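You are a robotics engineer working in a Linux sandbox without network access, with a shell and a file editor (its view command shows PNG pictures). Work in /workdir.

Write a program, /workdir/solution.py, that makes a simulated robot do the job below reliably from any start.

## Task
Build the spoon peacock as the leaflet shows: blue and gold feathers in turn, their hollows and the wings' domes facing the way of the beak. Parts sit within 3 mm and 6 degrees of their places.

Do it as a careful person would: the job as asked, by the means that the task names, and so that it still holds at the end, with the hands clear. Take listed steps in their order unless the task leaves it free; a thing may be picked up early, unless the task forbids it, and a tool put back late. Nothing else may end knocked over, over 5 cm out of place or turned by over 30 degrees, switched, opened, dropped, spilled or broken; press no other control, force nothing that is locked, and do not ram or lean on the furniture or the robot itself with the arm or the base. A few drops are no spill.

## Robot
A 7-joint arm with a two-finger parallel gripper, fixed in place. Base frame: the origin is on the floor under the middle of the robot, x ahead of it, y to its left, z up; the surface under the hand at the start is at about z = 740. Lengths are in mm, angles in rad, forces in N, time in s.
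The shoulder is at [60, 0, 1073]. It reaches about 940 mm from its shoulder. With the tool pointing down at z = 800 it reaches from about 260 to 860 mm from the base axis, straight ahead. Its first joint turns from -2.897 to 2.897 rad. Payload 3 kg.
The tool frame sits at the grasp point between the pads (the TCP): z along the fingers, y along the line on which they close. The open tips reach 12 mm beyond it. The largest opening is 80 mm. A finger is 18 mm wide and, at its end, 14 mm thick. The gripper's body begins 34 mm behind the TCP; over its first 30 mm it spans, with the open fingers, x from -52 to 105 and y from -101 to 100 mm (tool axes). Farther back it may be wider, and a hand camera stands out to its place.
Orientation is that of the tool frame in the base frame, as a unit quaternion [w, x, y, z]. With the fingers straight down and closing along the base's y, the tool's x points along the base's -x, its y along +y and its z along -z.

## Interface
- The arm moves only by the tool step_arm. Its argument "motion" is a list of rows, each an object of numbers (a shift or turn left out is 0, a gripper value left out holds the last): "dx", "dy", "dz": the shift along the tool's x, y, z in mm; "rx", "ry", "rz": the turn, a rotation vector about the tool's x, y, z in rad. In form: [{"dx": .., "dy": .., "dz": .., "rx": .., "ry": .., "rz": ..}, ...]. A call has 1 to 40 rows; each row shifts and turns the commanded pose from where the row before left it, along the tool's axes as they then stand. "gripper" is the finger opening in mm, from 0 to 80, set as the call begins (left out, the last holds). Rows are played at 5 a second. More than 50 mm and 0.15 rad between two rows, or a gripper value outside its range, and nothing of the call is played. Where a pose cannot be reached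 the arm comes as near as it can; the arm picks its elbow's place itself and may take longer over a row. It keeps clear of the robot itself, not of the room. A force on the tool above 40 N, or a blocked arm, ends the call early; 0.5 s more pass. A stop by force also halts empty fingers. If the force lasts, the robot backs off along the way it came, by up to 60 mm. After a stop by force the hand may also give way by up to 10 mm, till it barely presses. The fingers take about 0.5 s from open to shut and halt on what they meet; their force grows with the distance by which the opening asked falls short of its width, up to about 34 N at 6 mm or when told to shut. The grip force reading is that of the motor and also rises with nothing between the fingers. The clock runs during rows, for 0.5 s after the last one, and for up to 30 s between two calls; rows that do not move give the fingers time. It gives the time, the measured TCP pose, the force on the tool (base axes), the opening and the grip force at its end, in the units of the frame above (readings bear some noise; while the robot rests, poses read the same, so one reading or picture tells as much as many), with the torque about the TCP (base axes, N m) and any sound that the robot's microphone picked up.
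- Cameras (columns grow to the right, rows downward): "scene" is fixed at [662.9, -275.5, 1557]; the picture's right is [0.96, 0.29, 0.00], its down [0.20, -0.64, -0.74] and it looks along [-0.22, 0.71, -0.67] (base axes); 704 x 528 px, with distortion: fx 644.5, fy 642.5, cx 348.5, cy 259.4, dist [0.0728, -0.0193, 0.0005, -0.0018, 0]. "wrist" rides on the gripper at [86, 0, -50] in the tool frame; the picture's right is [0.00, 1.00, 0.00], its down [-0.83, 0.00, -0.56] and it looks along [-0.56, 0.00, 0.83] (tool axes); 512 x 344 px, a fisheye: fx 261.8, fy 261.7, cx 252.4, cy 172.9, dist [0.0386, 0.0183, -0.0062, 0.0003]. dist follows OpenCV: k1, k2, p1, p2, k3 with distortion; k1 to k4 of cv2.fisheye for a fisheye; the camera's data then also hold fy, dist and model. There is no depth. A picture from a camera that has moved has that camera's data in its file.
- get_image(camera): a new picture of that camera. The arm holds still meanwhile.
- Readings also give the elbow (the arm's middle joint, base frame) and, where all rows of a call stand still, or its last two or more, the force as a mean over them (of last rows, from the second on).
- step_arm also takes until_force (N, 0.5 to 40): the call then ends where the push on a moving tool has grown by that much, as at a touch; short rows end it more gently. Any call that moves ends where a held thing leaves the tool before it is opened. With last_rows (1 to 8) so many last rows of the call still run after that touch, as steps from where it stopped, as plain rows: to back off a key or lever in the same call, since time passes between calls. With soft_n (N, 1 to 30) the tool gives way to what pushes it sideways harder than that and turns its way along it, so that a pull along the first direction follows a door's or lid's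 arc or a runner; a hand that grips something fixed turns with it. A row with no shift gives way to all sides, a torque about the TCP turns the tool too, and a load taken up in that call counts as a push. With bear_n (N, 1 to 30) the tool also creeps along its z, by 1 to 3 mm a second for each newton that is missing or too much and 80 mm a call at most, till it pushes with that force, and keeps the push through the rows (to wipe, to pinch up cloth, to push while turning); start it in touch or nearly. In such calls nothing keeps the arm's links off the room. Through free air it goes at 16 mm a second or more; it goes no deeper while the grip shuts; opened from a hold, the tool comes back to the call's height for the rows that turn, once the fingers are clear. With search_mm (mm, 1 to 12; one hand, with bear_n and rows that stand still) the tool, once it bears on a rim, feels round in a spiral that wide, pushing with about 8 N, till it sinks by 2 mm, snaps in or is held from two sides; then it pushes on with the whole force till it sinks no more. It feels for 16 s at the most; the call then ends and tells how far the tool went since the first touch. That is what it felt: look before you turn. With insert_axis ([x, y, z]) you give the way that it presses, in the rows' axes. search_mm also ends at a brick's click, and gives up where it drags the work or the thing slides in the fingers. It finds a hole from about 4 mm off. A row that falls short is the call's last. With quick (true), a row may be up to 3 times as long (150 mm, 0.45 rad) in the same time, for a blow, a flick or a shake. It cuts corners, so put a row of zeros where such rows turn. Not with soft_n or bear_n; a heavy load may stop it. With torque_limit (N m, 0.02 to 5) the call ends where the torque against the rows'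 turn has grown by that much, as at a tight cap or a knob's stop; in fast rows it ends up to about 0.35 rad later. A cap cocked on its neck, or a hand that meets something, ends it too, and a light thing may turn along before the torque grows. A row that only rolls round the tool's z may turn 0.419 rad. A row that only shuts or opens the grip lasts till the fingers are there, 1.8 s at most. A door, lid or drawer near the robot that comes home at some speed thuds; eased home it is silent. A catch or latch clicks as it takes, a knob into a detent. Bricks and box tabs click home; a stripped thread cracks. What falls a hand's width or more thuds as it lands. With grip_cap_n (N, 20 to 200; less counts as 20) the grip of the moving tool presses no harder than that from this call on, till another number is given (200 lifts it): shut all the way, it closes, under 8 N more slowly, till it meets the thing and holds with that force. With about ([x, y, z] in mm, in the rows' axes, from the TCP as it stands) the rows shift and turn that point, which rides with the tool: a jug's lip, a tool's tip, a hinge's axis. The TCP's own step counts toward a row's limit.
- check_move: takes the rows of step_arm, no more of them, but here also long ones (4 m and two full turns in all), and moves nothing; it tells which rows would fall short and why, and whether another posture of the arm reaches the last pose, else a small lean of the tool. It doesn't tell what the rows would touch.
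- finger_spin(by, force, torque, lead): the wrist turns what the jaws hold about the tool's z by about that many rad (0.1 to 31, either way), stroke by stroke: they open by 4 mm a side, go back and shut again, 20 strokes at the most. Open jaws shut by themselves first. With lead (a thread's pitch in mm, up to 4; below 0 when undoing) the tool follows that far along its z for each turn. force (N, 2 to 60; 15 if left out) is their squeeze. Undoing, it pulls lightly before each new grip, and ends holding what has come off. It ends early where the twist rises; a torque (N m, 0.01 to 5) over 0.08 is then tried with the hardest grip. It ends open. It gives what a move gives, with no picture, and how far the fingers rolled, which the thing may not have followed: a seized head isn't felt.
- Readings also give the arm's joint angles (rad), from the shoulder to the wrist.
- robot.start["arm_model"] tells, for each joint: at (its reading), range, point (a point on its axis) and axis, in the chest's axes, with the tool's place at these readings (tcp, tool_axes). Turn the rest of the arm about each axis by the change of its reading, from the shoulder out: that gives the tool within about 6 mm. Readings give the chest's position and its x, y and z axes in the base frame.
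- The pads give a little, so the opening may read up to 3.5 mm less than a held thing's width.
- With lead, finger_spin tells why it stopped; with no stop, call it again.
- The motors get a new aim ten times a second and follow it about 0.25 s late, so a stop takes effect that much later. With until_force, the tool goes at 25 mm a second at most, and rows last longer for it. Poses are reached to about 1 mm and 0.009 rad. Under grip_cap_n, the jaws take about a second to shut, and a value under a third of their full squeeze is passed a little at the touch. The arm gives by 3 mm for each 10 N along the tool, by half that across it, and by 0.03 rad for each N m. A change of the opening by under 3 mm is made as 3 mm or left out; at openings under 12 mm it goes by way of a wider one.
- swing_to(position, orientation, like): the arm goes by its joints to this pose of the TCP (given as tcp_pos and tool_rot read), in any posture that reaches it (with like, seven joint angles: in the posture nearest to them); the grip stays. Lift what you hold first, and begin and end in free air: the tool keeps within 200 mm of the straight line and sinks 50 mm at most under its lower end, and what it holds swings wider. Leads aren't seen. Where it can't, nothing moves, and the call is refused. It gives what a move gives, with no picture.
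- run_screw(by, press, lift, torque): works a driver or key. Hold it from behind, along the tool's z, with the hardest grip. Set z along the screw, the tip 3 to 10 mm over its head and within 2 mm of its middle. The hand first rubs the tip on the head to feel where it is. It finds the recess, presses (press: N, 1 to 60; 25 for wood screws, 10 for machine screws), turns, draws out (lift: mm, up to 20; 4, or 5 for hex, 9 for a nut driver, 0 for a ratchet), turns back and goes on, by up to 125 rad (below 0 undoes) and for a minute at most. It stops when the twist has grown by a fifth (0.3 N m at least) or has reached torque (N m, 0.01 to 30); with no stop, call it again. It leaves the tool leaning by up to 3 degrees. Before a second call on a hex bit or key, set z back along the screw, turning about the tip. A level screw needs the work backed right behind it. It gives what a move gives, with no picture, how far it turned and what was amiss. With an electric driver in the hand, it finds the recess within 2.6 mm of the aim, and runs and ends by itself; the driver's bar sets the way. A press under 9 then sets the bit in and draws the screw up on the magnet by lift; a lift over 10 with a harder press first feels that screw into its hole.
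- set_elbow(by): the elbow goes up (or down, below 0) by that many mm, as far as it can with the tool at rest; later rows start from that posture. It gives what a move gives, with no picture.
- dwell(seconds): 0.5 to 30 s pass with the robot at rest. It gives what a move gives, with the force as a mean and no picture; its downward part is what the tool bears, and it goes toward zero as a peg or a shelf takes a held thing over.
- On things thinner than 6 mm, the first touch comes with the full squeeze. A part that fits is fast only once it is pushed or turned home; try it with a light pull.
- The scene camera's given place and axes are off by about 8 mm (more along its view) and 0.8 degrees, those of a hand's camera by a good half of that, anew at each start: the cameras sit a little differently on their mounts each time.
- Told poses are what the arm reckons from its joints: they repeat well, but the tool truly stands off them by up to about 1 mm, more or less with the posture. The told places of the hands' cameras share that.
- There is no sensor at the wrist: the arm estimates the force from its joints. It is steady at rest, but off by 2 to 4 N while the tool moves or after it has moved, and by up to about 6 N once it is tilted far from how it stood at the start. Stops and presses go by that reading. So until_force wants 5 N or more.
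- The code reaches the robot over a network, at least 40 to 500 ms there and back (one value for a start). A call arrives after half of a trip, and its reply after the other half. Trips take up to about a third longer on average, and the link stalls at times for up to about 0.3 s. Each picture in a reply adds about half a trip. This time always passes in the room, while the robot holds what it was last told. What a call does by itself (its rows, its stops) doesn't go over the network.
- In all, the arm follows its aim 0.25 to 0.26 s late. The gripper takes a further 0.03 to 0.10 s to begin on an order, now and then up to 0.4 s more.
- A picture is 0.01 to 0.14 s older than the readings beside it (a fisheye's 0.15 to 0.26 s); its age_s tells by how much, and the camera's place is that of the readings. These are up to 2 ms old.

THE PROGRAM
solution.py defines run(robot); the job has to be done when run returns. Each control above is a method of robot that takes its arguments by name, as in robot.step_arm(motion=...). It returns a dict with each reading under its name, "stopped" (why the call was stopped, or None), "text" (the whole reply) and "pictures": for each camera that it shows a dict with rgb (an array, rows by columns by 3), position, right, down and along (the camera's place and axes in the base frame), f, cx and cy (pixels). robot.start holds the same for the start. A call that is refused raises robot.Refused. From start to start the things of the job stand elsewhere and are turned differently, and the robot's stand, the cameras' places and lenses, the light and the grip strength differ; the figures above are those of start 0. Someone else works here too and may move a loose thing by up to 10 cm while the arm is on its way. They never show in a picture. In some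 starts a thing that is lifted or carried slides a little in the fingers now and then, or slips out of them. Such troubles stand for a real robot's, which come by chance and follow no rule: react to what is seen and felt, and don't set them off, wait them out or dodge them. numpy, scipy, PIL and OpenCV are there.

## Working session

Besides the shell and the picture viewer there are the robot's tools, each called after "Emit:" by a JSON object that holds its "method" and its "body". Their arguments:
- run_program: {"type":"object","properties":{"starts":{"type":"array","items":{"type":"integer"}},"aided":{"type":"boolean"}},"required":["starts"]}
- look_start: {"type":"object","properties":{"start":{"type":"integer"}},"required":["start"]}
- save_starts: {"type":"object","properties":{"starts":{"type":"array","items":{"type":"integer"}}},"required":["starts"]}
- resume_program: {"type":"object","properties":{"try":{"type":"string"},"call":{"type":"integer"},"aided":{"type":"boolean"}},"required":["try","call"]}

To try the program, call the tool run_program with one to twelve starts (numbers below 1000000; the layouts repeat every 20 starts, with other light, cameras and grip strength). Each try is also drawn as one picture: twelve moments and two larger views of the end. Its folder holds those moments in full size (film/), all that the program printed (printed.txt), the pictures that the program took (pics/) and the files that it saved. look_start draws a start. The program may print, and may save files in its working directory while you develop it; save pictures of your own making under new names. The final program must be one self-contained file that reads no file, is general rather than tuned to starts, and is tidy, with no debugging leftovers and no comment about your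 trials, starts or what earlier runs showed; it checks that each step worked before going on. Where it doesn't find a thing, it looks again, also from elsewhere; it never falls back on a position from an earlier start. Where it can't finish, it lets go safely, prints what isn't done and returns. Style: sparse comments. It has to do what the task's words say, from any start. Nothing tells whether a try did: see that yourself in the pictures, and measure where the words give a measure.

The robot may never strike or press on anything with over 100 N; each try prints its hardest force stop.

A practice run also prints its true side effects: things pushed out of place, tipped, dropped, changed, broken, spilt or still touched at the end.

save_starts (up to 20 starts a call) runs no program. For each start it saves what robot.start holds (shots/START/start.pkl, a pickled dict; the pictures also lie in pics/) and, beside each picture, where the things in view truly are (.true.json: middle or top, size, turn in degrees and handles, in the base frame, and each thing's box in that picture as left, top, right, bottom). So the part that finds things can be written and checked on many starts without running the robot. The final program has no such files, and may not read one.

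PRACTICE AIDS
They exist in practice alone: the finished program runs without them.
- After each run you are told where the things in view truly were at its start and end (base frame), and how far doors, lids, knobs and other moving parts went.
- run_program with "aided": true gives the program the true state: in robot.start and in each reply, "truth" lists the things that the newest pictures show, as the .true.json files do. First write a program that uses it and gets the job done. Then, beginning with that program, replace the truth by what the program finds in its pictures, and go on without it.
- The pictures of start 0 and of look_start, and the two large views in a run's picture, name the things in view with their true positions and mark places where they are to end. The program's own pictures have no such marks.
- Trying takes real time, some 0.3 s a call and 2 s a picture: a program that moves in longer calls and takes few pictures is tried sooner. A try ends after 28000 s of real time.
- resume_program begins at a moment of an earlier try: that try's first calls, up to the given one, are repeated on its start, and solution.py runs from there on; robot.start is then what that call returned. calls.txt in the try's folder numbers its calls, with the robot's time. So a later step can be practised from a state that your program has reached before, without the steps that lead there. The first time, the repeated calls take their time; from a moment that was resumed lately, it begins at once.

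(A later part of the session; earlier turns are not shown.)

```bash
cd /workdir && cut -c1-200 $(ls -d runs/*_start31 | tail -1)/log.txt | head -60
```

```text
   0.0 c0 survey
  24.4 c15 calibrate
  57.9 c31 find_neck 
  57.9 c31    fit [] neck 0.00 [ 0.  0.  0. -0. -0. -0.]
  67.4 c35    fit [15, 16] neck 0.48 [-0.2  3.   1.2  0.5  0.  -0. ]
  67.4 c35    truth [ 62.4 374.7   7.4] off [ 0.2 -0.2 -0.2] tilt 88 vs 87.5
  67.4 c35 set_plinth
  67.4 c35 take plinth 
  74.6 c38    fit [17] plinth 0.74 [ 0.4 -0.1  0.  -0.  -0.  -0.1]
  76.3 c40    fit [17, 18] plinth 0.73 [-0.1  0.1  0.1 -0.   0.   0. ]
  90.8 c53    open 30.1 err [-0.2  0.2  0.1  0.   0.1 -0.1] q [ 0.4  0.5  0.3  2.2 -0.3  0.5 -1.4] F [-0.5 -0.3  0.5]
  99.5 c58    [483.7 347.  739.    0.    0.  -62.3]
  99.5 c58 study plinth
 109.8 c62    fit [19, 20] plinth 0.66 [ 0.3  0.3  0.  -0.   0.   0.2]
 109.8 c62     truth [-0.1 -0.1 41. ] off [-0.1 -0.1  1. ] tilt 0 vs 0.0
 109.8 c62 plan fan
 109.8 c62    grip 0 to plinth [ 0. 38. 68.  0.  0.  0.]
 109.8 c62 take fan 
 114.4 c65    fit [21] block 0.85 [ 0.6 -0.   0.   0.   0.  -0.1] fan 0.61 [-0.2  0.1  0.1  0.2 -0.4 -0.1]
 116.2 c67    fit [21, 22] block 0.81 [-0.3  0.   0.1  0.   0.   0.1] fan 0.60 [-0.   0.   0.1  0.   0.   0.1]
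 127.6 c77    open 7.8 err [ 0.1  0.3  0.5 -0.1  0.1 -0.1] q [-0.   0.5  0.3  2.1 -0.2  0.6 -2. ] F [ 1.7  0.4 -1.1]
 129.8 c78 inspect fan
 135.7 c82    fit [23, 24] fan 0.79 [-1.  -0.4 -0.   0.1  0.5 -0.1]
 135.7 c82    truth [-40.  157.8 164. ] off [ 1.  -0.1  0.1] tilt 16 vs 15.9
 135.7 c82 insert fan 
 140.6 c84    fit [25] plinth 0.73 [ 0.   0.5  0.2  0.  -0.  -0.2]
 142.3 c86    fit [25, 26] plinth 0.74 [-0.   0.   0.2  0.  -0.  -0. ] fan 0.77 [ 0.3 -0.   0.1 -0.  -0.1  0.1]
 149.6 c94    ! stopped in row 5: the force on the tool changed by as much as was asked; the commanded pose now lies on the row's line, as far along as the tool got [] F [0.7, 2.0, -1.7] open 7.8
 176.7 c120    push 24.9 24.9:3 24.9:5 24.9:10 24.9:12 23.5:11 22.8:13 20.9:14 19.6:14 18.8:15 18.8:17 17.5:20 16.4:20 14.9:20 13.5:20 12.3:21 10.9:21 8.8:19 8.0:20 5.6:20 4.4:20 3.3:20 0.9:21 0.6:23 
 177.7 c121    True [-0.6  0.1  0.6 -0.1  0.1  0. ] q [ 0.4  0.5  0.3  2.1 -0.2  0.6 -1.2] F [-0.3 -0.2  2.4]
 180.7 c123 study fan
 188.3 c127    fit [27, 28] plinth 0.71 [ 0.1 -0.1 -0.3 -0.   0.   0.2] fan 0.68 [-0.2  0.5  0.8 -0.  -0.2 -0.2]
 188.3 c127    [-0.2  0.5  0.8 -0.  -0.2 -0.2] truth [-0.2 38.  82. ] off [-0.  -0.5  0.2] tilt 0 vs 0.2
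 188.3 c127 plan gold feather
 188.3 c127    grip 0 to fan [20.   0.  27.5  0.  36.   0. ]
 188.3 c127 take gold feather 
 190.9 c129    fit [29] rack 0.86 [ 1.2  0.3 -0.1 -0.   0.  -0.1] gold feather 0.59 [ 0.1  0.3  0.   0.5 -0.6  2.2]
 192.8 c131    fit [29, 30] rack 0.85 [-0.   0.1  0.1  0.   0.  -0. ] gold feather 0.62 [ 0.  -0.1  0.  -0.2 -0.1  1.3]
 206.4 c143    open 6.2 err [-0.3 -0.8 -0.3  0.2 -0.2 -0. ] q [ 0.7  0.4  0.4  2.2 -0.2  0.6 -0.8] F [-0.2  0.6 -0.6]
 208.2 c144 inspect gold feather
 215.9 c148    fit [31, 32] gold feather 0.71 [-6.8 -2.1 -1.4 -1.3  3.5 -1.6]
 215.9 c148    truth [-31.2 131.3 178.9] off [3.2 0.7 2.1] tilt 31 vs 33.9
 215.9 c148 insert gold feather 
 221.4 c150    fit [33] plinth 0.75 [ 0.3  0.   0.1 -0.  -0.  -0.2] fan 0.51 [-0.  -0.1  0.  -0.8  0.1  0.6]
 223.2 c152    fit [33, 34] plinth 0.73 [ 0.   0.4  0.3  0.  -0.   0.1] fan 0.52 [-0.  -0.2  0.   0.   0.  -0.1] gold feather 0.59 [-0.4 -0.   0.1  0.   0.2  0.1]
 225.6 c155    ! stopped in row 4: the force on the tool changed by as much as was asked; the commanded pose now lies on the row's line, as far along as the tool got [] F [-0.2, -0.1, -1.6] open 6.2
 228.1 c156    False [ 0.1  0.  29.3 -0.1  0.2  0.1] q [-0.1  0.3  0.5  2.   0.5  0.9 -2. ] F [-1.   1.4 -3.8]
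 228.1 c156 inspect gold feather
 234.7 c160    fit [35, 36] gold feather 0.73 [-4.7 -0.1 -0.2 -0.1  1.8 -0.4]
 234.7 c160    truth [-29.1 122.8 174.6] off [5.9 0.5 2.9] tilt 31 vs 35.4
 234.7 c160 insert gold feather 
 240.3 c162    fit [37] plinth 0.74 [ 0.3 -0.3  0.   0.  -0.  -0. ] fan 0.54 [ 0.1 -0.2  0.1  0.6  0.4 -1.8]
 242.1 c164    fit [37, 38] plinth 0.75 [-0.3  0.   0.   0.  -0.  -0. ] fan 0.56 [ 0.   0.1 -0.  -0.   0.   0.1] gold feather 0.60 [ 0.8  0.1 -0.2  0.1 -0.3  0.1]
 249.5 c172    ! stopped in row 5: the force on the tool changed by as much as was asked; the commanded pose now lies on the row's line, as far along as the tool got [] F [0.7, 0.9, -1.1] open 6.2
 264.7 c186    push 16.2 16.1:1 16.2:4 16.2:6 10.3:-2 8.6:-0 7.5:0 6.3:-0 5.3:2 5.3:4 5.3:5 4.7:7 4.6:9 2.1:8 2.0:11
 265.7 c187    True [-0.2  2.   2.1  0.2  0.3 -0.1] q [-0.1  0.3  0.5  2.1  0.5  0.8 -2. ] F [-1.7  0.9  0.9]
 268.6 c189 study gold feather
 277.6 c193    fit [39, 40] plinth 0.65 [-8.4  0.5 -0.2  0.  -0.   1.2] fan 0.59 [0.5 0.1 0.1 0.6 0.6 1.4] gold feather 0.13 [ 0.1  0.4 -0.1  2.2 -0.6  0.1]
 277.6 c193    [ 0.1  0.4 -0.1  2.2 -0.6  0.1] truth [ 89.8  39.4 125.7] off [38.1  1.6 -3.3] tilt 60 vs 36.3
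 277.6 c193 plan gold feather
```

```bash
cd /workdir; wc -l src/*.py dev/*.py; ls runs
```

```text
    99 src/a_geometry.py
   144 src/b_shapes.py
   220 src/c_arm.py
   196 src/d_eye.py
   123 src/e_survey.py
    81 src/f_parts.py
   110 src/g_job.py
   298 src/h_job.py
    39 dev/ba11.py
    39 dev/ba11b.py
   126 dev/base.py
    15 dev/body.py
  1271 dev/core.py
    56 dev/dbg.py
    66 dev/exp.py
    59 dev/exp1.py
    24 dev/exp2.py
    42 dev/exphead.py
    41 dev/fake.py
    30 dev/fitneck.py
     5 dev/l10.py
    21 dev/lay.py
    11 dev/run1.py
    46 dev/shapefit.py
    18 dev/sheet.py
    10 dev/survey.py
    16 dev/survey2.py
    10 dev/t1.py
    18 dev/t10.py
    16 dev/t11.py
     6 dev/t12.py
     7 dev/t2.py
    23 dev/t3.py
    13 dev/t4.py
    39 dev/t5.py
    20 dev/t6.py
    25 dev/t7.py
    16 dev/t8.py
    12 dev/t9.py
   110 dev/vis.py
    15 dev/worlds.py
  3536 total
002_start3
003_start3
004_start18
005_start11
006_start11
007_start0
008_start11
009_start11
010_start11
011_start11
012_start11
013_start11
014_start0
014_start1
014_start2
014_start3
014_start4
014_start5
014_start6
014_start7
014_start8
014_start9
015_start30
015_start31
015_start32
015_start33
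015_start34
015_start35
015_start36
015_start37
015_start38
015_start39
016_start0
016_start32
016_start7
017_start32
018_start32
019_start31
```

```bash
cd /workdir; cat src/a_geometry.py src/b_shapes.py src/c_arm.py
```

```text
"""Builds the spoon peacock.

Lengths are in mm and angles in degrees, except for joint angles and rotation vectors.
Poses are 4x4 matrices. In the frame of every part, z is up and the beak's way is -y.
"""
import itertools

import cv2
import numpy as np
from scipy.spatial import ConvexHull, cKDTree
from scipy.spatial.transform import Rotation

EYE = np.eye(4)


class Trouble(Exception):
    """A step did not work."""


class Moved(Trouble):
    """Something is not where it was last seen."""


class Slipped(Trouble):
    """What was held has left the fingers."""


# ---------------------------------------------------------------- geometry

def unit(v):
    v = np.asarray(v, float)
    return v / np.maximum(np.linalg.norm(v, axis=-1, keepdims=True), 1e-12)


def frame(rotation=EYE[:3, :3], position=(0, 0, 0)):
    pose = np.eye(4)
    pose[:3, :3], pose[:3, 3] = rotation, position
    return pose


def shift(x=0, y=0, z=0):
    return frame(position=(x, y, z))


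def turn(vector):
    return frame(Rotation.from_rotvec(vector).as_matrix())


def rx(angle):
    return turn([np.radians(angle), 0, 0])


def ry(angle):
    return turn([0, np.radians(angle), 0])


def rz(angle):
    return turn([0, 0, np.radians(angle)])


def inv(pose):
    return frame(pose[:3, :3].T, -pose[:3, :3].T @ pose[:3, 3])


def apply(pose, points):
    return np.asarray(points, float) @ pose[:3, :3].T + pose[:3, 3]


def rotvec(poses):
    return Rotation.from_matrix(poses[..., :3, :3]).as_rotvec()


def twist(x):
    """Pose from a shift and a rotation vector in degrees."""
    return shift(*x[:3]) @ turn(np.radians(x[3:]))


def untwist(pose):
    return np.r_[pose[:3, 3], np.degrees(rotvec(pose))]


def bearing(v):
    return np.degrees(np.arctan2(v[1], v[0]))


def raised(pose, height):
    return shift(z=height) @ pose


def line(a, b, step, angle):
    """Poses from a (left out) to b, at most step and angle apart."""
    d, w = b[:3, 3] - a[:3, 3], rotvec(inv(a) @ b)
    n = int(np.ceil(max(np.linalg.norm(d) / step, np.degrees(np.linalg.norm(w)) / angle, 1)))
    return [shift(*(d * t)) @ a @ turn(w * t) for t in np.arange(1, n + 1) / n]


def hand(point, yaw, lean=0):
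    """Tool pointing down at point, its camera toward yaw and its body leaning toward the camera."""
    return shift(*point) @ rz(yaw) @ ry(lean) @ rx(180)


# ---------------------------------------------------------------- shapes

def box(x, y, z):
    """Corners of a box; a single number is a half width."""
    return np.array(list(itertools.product(*[(-s, s) if np.isscalar(s) else s for s in (x, y, z)])), float)


def lathe(profile, n=20):
    angles = np.arange(n) * 2 * np.pi / n
    return np.array([(r * np.cos(a), r * np.sin(a), z) for r, z in profile for a in angles])


def egg(radii, centre, n=20):
    h = np.linspace(-np.pi / 2, np.pi / 2, n // 2 + 1)
    return lathe(zip(np.cos(h) + 1e-3, np.sin(h)), n) * radii + centre


def rod(a, b, radius, end_radius=None, n=8):
    axis = np.subtract(b, a)
    z = unit(axis)
    x = unit(np.cross(z, [0.3, 0.5, 0.8]))
    profile = [(radius, 0), (end_radius or radius, np.linalg.norm(axis))]
    return apply(frame(np.c_[x, np.cross(z, x), z], a), lathe(profile, n))


def bowl(width, taper, length, centre, rim, depth):
    t = np.arange(28) * 2 * np.pi / 28
    outline = np.c_[width * np.sin(t) * (1 - taper * np.cos(t)), 0 * t, length * np.cos(t)]
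    return np.vstack([outline * np.cos(a) + (0, rim + depth * np.sin(a), centre)
                      for a in np.radians([0, 20, 40, 60, 80])])


class Shape:
    """A union of convex solids: its edges serve the eye, its skin the clearance checks."""

    def __init__(self, solids, edge_step=1.5, skin_step=4.0):
        self.corners = np.vstack(solids)
        self.faces, edges, skin = [], [], []
        for index, solid in enumerate(solids):
            hull = ConvexHull(solid)
            planes = hull.equations
            self.faces.append(planes[np.unique(planes.round(4), axis=0, return_index=True)[1]])
            for face, (triangle, neighbours) in enumerate(zip(hull.simplices, hull.neighbors)):
                skin.append(self.fill(solid[triangle], skin_step))
                for k, other in enumerate(neighbours):
                    if other > face and planes[face, :3] @ planes[other, :3] < 0.99999:
                        a, b = solid[np.delete(triangle, k)]
                        length = np.linalg.norm(b - a)
                        n = max(1, round(length / edge_step))
                        edges += [np.r_[a + (b - a) * (i + 0.5) / n, unit(b - a), planes[face, :3],
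                                        planes[other, :3], length / n, index] for i in range(n)]
        edges = np.array(edges)
        for index, planes in enumerate(self.faces):
            outside = (edges[:, :3] @ planes[:, :3].T + planes[:, 3]).max(1) > -0.02
            edges = edges[outside | (edges[:, 13] == index)]
        self.points, self.tangents, self.left, self.right = np.split(edges[:, :12], 4, axis=1)
        self.lengths, self.owner = edges[:, 12], edges[:, 13]
        self.crease = (self.left * self.right).sum(1) < 0.6
        skin = np.vstack([self.corners] + skin)
        self.skin = skin[np.unique((skin / skin_step).round(), axis=0, return_index=True)[1]]
        self.balls = [(s.mean(0), np.linalg.norm(s - s.mean(0), axis=1).max()) for s in solids]

    @staticmethod
    def fill(triangle, step):
        n = int(np.linalg.norm(triangle - np.roll(triangle, 1, 0), axis=1).max() / step) + 1
        i, j = np.triu_indices(n + 1)
        return np.c_[i, j - i, n - j] / n @ triangle

    def hides(self, points, eye, owner=None):
        hidden = np.zeros(len(points), bool)
        sight = unit(points - eye)
        for index, (planes, (centre, radius)) in enumerate(zip(self.faces, self.balls)):
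            near = (sight @ (centre - eye)) ** 2 > (centre - eye) @ (centre - eye) - radius ** 2
            near = np.flatnonzero(near if owner is None else near & (owner != index))
            if not len(near):
                continue
            a = points[near] @ planes[:, :3].T + planes[:, 3] + 0.05
            b = planes[:, :3] @ eye + planes[:, 3] + 0.05
            t = a / np.where(a == b, 1e-9, a - b)
            hidden[near] |= np.where(b < a, t, 0).max(1).clip(0) < np.where(b > a, t, 1).min(1).clip(None, 1)
        return hidden

    def outline(self, eye):
        """Indices of the edge points that show from eye."""
        sight = unit(eye - self.points)
        a, b = (self.left * sight).sum(1), (self.right * sight).sum(1)
        shown = np.flatnonzero(((a > 0) != (b > 0)) | (self.crease & (a > 0.1) & (b > 0.1)))
        return shown[~self.hides(self.points[shown], eye, self.owner[shown])]


def make_shapes():
    def tang(length):
        return box(4, 1.2, (0, length))

    def socket(pose, length):
        return apply(pose, box(6.3, 3.45, (-length, 0)))

    fan_rim = [(54.6 * np.sin(a), y, 54.6 * np.cos(a))
               for a in np.radians(np.arange(-63, 64, 18)) for y in (-3.85, 3.85)]
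    spine = list(zip((0.6, -1.5, -2.4, -2.3, -0.4, 2.3, 3.9, 4.4, 4.1, 1.8, -1.8),
                     (21, 25, 29, 33, 39, 46, 52, 57, 62, 68, 75)))
    pins = [lathe([(3, 28), (3, 79), (2, 80)]) + (x, -16, 0) for x in (-12, 12)]
    return {
        "leaflet": Shape([apply(rx(60), box(210, (0, 297), (-1, 0))), box(210, (0, 150), (0, 1))], 12, 14),
        "block": Shape([box(105, 100, (0, 20))], 5, 9),
        "rack": Shape([box(100, 65, (0, 20))], 5, 9),
        "plinth": Shape([box(69.55, 54.55, (0, 27.6)), box(5, (33, 43), (28, 68))] + pins, 2.5, 6),
        "fan": Shape([np.array(fan_rim + [(0, -3.85, -4.8), (0, 3.85, -4.8)]), box(7.3, 7.3, (-28, 2.4))]),
        "feather": Shape([np.vstack([tang(20), box(2.35, 1.2, (90, 91))]), bowl(14, 0.16, 24, 112, -0.5, 6.3)]),
        "tube": Shape([lathe([(5.85, 0), (5.85, 34)])]),
        "body": Shape([egg((23, 34.8, 18), (0, 0, 36.2), 28), socket(shift(0, -21.9, 70), 24)]
                      + [socket(shift(28.3 * s, 12.1, 62.5) @ ry(45 * s), 24) for s in (-1, 1)]
                      + [lathe([(5.5, 0), (5.5, 25)]) + (x, 0, 0) for x in (-12, 12)]),
        "wing": Shape([tang(25), bowl(18.1, 0.15, 29, 53, 0.5, -8.3)]),
        "neck": Shape([tang(21), egg((8, 10.5, 7.3), (0, -5.2, 81.4)), socket(shift(0, -4, 102), 17),
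                       rod((0, -13, 80.4), (0, -29.7, 79.2), 3.1, 0.3)]
                      + [rod((x, *a), (x, *b), 0.85, n=6) for a, b in zip(spine, spine[1:]) for x in (-2.4, 2.4)]),
        "crest": Shape([tang(28)] + [s for x, z in ((-11, 46), (0, 48), (11, 46))
                                     for s in (egg(2.5, (x, 0, z), 10), rod((x / 5, 0, 27), (x, 0, z), 1.1))], 1.0, 3),
    }


class Thing:
    """A shape whose pose is kept relative to what carries it."""

    def __init__(self, name, shape, parent=None, local=EYE):
        self.name, self.shape, self.parent, self.local = name, shape, parent, local

    @property
    def pose(self):
        return self.local if self.parent is None else self.parent.pose @ self.local

    @pose.setter
    def pose(self, pose):
        self.local = pose if self.parent is None else inv(self.parent.pose) @ pose

    def rest_on(self, parent):
        pose, self.parent = self.pose, parent
        self.pose = pose

    def rides(self, other):
        return other in (self, self.parent) or (isinstance(self.parent, Thing) and self.parent.rides(other))


# ---------------------------------------------------------------- arm

def hand_boxes(opening):
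    """Lower and upper corners of boxes round the hand, in the tool frame."""
    h = opening / 2
    boxes = [((-20, -103, -64), (20, 103, -34)), ((-31, -104, -122), (31, 104, -64)),
             ((-53, -18, -81), (-20, 18, -41)), ((75, -16, -84), (114, 16, -41)), ((20, -8, -104), (90, 8, -62)),
             ((-47, -92, -160), (47, 47, -105))]
    for near, far, low, high in ((h, h + 14.5, -8, 12), (h + 4, h + 20, -15, -8), (h + 10, h + 27, -34, -15)):
        boxes += [((-9.5, near, low), (9.5, far, high)), ((-9.5, -far, low), (9.5, -near, high))]
    return np.array(boxes, float)


class Chain:
    """Kinematics of the arm, for many postures at once."""

    def __init__(self, start):
        model, chest = start["arm_model"], np.array(start["chest position"])
        self.zero = np.array(model["at"])
        self.low, self.high = np.array(model["range"]).T
        self.points, self.axes = np.array(model["point"]) + chest, unit(model["axis"])
        axes = Rotation.from_matrix(np.array(model["tool_axes"]).T).as_matrix()
        self.tool = frame(axes, np.array(model["tcp"]) + chest)

    def forward(self, q):
        pose = np.tile(EYE, (len(q), 1, 1))
        axes, points = [], []
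        for angle, axis, point in zip((q - self.zero).T, self.axes, self.points):
            axes.append(pose[:, :3, :3] @ axis)
            points.append(pose[:, :3, :3] @ point + pose[:, :3, 3])
            cross = np.cross(np.eye(3), axis)
            step = np.tile(EYE, (len(q), 1, 1))
            step[:, :3, :3] += np.sin(angle)[:, None, None] * cross + (1 - np.cos(angle))[:, None, None] * cross @ cross
            step[:, :3, 3] = point - step[:, :3, :3] @ point
            pose = pose @ step
        return pose @ self.tool, np.stack(axes, 1), np.stack(points, 1)

    def solve(self, goals, seeds):
        """Elbow-up postures near the seeds, and how much room each leaves (below 0: out of reach)."""
        q = np.array(np.broadcast_to(seeds, (len(goals), 7)))
        for iteration in range(30):
            pose, axes, points = self.forward(q)
            error = np.c_[(goals - pose)[:, :3, 3] / 300, rotvec(goals[:, :3, :3] @ pose[:, :3, :3].transpose(0, 2, 1))]
            jac = np.concatenate([np.cross(axes, pose[:, None, :3, 3] - points) / 300, axes], 2)
            inverse = jac @ np.linalg.inv(jac.transpose(0, 2, 1) @ jac + 1e-3 * np.eye(6))
            wish = -((2 * q - self.low - self.high) / (self.high - self.low)) ** 9
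            wish[:, 2] -= 0.5 * q[:, 2]
            wish = wish[..., None] * (iteration < 24)
            step = (wish + inverse @ (error[..., None] - jac.transpose(0, 2, 1) @ wish))[..., 0]
            q = np.clip(q + step / np.maximum(1, np.abs(step).max(1, keepdims=True) / 0.4), self.low, self.high)
        room = np.minimum(q - self.low, self.high - q).min(1)
        room = np.minimum(room, np.minimum(q[:, 3] - 0.5, 2 * np.hypot(q[:, 5], q[:, 4] / 8)))
        return q, np.where(np.linalg.norm(error, axis=1) < 0.004, room, -1)

    def postures(self, goals):
        """The roomiest posture for each goal."""
        goals = np.tile(goals, (2, 1, 1))
        azimuth = np.arctan2(goals[:, 1, 3], goals[:, 0, 3] - self.points[0, 0])
        roll = (azimuth + np.pi - np.arctan2(goals[:, 1, 0], goals[:, 0, 0])) % (2 * np.pi)
        seeds = np.tile([0, 0.2, 0, 2.0, 0, 0.9, 0], (len(goals), 1))
        seeds[:, 0], seeds[:, 6] = azimuth, roll - np.repeat([0, 2 * np.pi], len(goals) // 2)
        q, room = self.solve(goals, np.clip(seeds, self.low, self.high))
        q, room = q.reshape(2, -1, 7), room.reshape(2, -1)
        best = (np.minimum(room, 0.6) - 0.2 * np.abs(q[..., 2]) * (room > 0)).argmax(0), np.arange(room.shape[1])
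        return q[best], room[best]


class Room:
    """What stands on the table."""

    def __init__(self, table):
        self.table, self.things = table, []

    def cloud(self, skip=()):
        clouds = [apply(t.pose, t.shape.skin) for t in self.things if t not in skip]
        return np.vstack(clouds + [np.zeros((1, 3))])

    def clearance(self, poses, opening, cloud, joints=None, load=None):
        """Per pose, the least gap from the hand, the forearm and the load to the cloud and the table."""
        boxes = hand_boxes(opening)
        if load is not None:
            boxes = np.concatenate([boxes, [[load.min(0), load.max(0)]]])
        middle, half = boxes.mean(1), (boxes[:, 1] - boxes[:, 0]) / 2
        gaps = []
        for k, pose in enumerate(poses):
            gap = (apply(pose, middle)[:, 2] - half @ np.abs(pose[2, :3])).min() - self.table
            local = apply(inv(pose), cloud)
            local = local[((local > boxes.min((0, 1)) - 60) & (local < boxes.max((0, 1)) + 60)).all(1)]
            outside = np.maximum(np.abs(local[:, None] - middle) - half, 0)
            gap = min(gap, np.sqrt((outside ** 2).sum(2).min(initial=3600)))
            if joints is not None:
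                elbow, wrist = joints[k, 3], joints[k, 5]
                balls = np.array([apply(pose, (0, 0, -185)), apply(pose, (0, 0, -235)), wrist,
                                  0.8 * wrist + 0.2 * elbow, 0.55 * wrist + 0.45 * elbow])
                high = cloud[cloud[:, 2] > balls[:, 2].min() - 130]
                reach = np.linalg.norm(high[:, None] - balls, axis=2).min(initial=130)
                gap = min(gap, min(reach, balls[:, 2].min() - self.table) - 65)
            gaps.append(gap)
        return np.array(gaps)


class Arm:
    """Moves the tool, and keeps track of the commanded pose."""

    def __init__(self, robot, room):
        self.robot, self.room, self.chain = robot, room, Chain(robot.start)
        self.reading = robot.start
        self.aim = self.pose
        self.held, self.width = None, 0.0

    @property
    def pose(self):
        w, x, y, z = self.reading["tool_rot"]
        return frame(Rotation.from_quat([x, y, z, w]).as_matrix(), self.reading["tcp_pos"])

    @property
    def opening(self):
        return self.reading["opening"]

    @property
    def force(self):
        return np.array(self.reading["force"])

    def play(self, poses, **options):
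        """Goes through the poses, a row each. Returns whether the last one was reached."""
        for first in range(0, len(poses), 40):
            rows = []
            for pose in poses[first:first + 40]:
                step = inv(self.aim) @ pose
                rows.append(dict(zip(("dx", "dy", "dz", "rx", "ry", "rz"), map(float, np.r_[step[:3, 3], rotvec(step)]))))
                self.aim = pose
            self.reading = self.robot.step_arm(motion=rows, **options)
            short = self.reading["stopped"] or "out of reach" in self.reading["text"]
            if short:
                self.aim = self.pose
            if self.held is not None and self.opening < max(0.7, self.width - 4):
                raise Slipped(f"the {self.held.name} slipped out")
            if short:
                return False
        return True

    def go(self, *goals, step=30, angle=6, **options):
        """Straight lines, with a rest at each goal."""
        poses, last = [], self.aim
        for goal in goals:
            poses += line(last, goal, step, angle) + [goal]
            last = goal
        return self.play(poses, **options)

    def grip(self, opening):
        self.play([self.aim] * 3, gripper=float(opening))
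        return self.opening

    def seize(self, thing, width):
        if abs(self.grip(0) - width + 0.5) > (1.5 if width < 10 else 3.5):
            raise Trouble(f"the fingers did not close on the {thing.name}")
        self.held, self.width = thing, self.opening
        thing.rest_on(self)

    def release(self, opening, parent):
        self.held.rest_on(parent)
        self.held = None
        self.grip(opening)

    def settle(self, goal, point=(0, 0, 0), tolerance=0.25):
        """Corrects the aim until a point that rides with the tool is where the goal puts it."""
        for _ in range(6):
            error = apply(goal, point) - apply(self.pose, point)
            if np.linalg.norm(error) < tolerance:
                break
            self.play([shift(*np.clip(error, -5, 5)) @ self.aim] * 2)

    def carried(self):
        return [t for t in self.room.things if self.held is not None and t.rides(self.held)]

    def load(self):
        """Corners of what the hand carries, in the tool's frame."""
        corners = [apply(inv(self.pose) @ t.pose, t.shape.corners) for t in self.carried()]
        return np.vstack(corners) if corners else None

    def route(self, goal):
        """Poses along a clear way to the goal: up, across by the joints, and down."""
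        start, cloud, load = self.aim, self.room.cloud(self.carried()), self.load()
        ends = self.room.clearance([start, goal], self.opening, cloud, load=load)
        q_start = self.chain.solve(start[None], self.reading["joint angles"])[0][0]
        q_goal, room = self.chain.postures([goal])
        if room[0] < 0.02:
            raise Trouble("a pose is out of reach")
        lowest = min(start[2, 3], goal[2, 3])
        for height in lowest + np.array([0, 30, 60, 100, 140, 190, 240, 300, 370]):
            tops = np.array([raised(pose, max(0, height - pose[2, 3])) for pose in (start, goal)])
            q, room = self.chain.solve(tops, np.array([q_start, q_goal[0]]))
            if room.min() < 0:
                continue
            n = int(np.abs(q[1] - q[0]).max() / 0.04) + 2
            poses, _, joints = self.chain.forward(np.linspace(q[0], q[1], n))
            across = self.room.clearance(poses, self.opening, cloud, joints, load)
            away = np.linalg.norm(poses[:, None, :3, 3] - tops[:, :3, 3], axis=2) + np.c_[np.arange(n), np.arange(n)[::-1]]
            if (across < np.minimum(25, (0.7 * ends + 0.15 * away).min(1))).any():
                continue
            if all(self.room.clearance(line(pose, top, 10, 5), self.opening, cloud, load=load).min() >= min(15, 0.7 * gap)
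                   for pose, top, gap in zip((start, goal), tops, ends)):
                return tops[0], list(poses[1:-1]) + [tops[1]], q_goal[0]
        raise Trouble("no clear way")

    def travel(self, goal, **options):
        top, across, posture = self.route(goal)
        step, angle = (45, 8) if self.held is None else (32, 6)
        poses = [] if np.allclose(top, self.aim) else line(self.aim, top, step, angle) + [top]
        last = top
        for pose, after in zip(across, across[1:] + [None]):
            if after is None or len(line(last, after, step, angle)) > 1:
                poses += line(last, pose, step, angle)
                last = pose
        poses += [last] if np.allclose(last, goal) else [last] + line(last, goal, step, angle) + [goal]
        if not self.play(poses, **options):
            raise Trouble("the arm was stopped on its way")
        return posture
```

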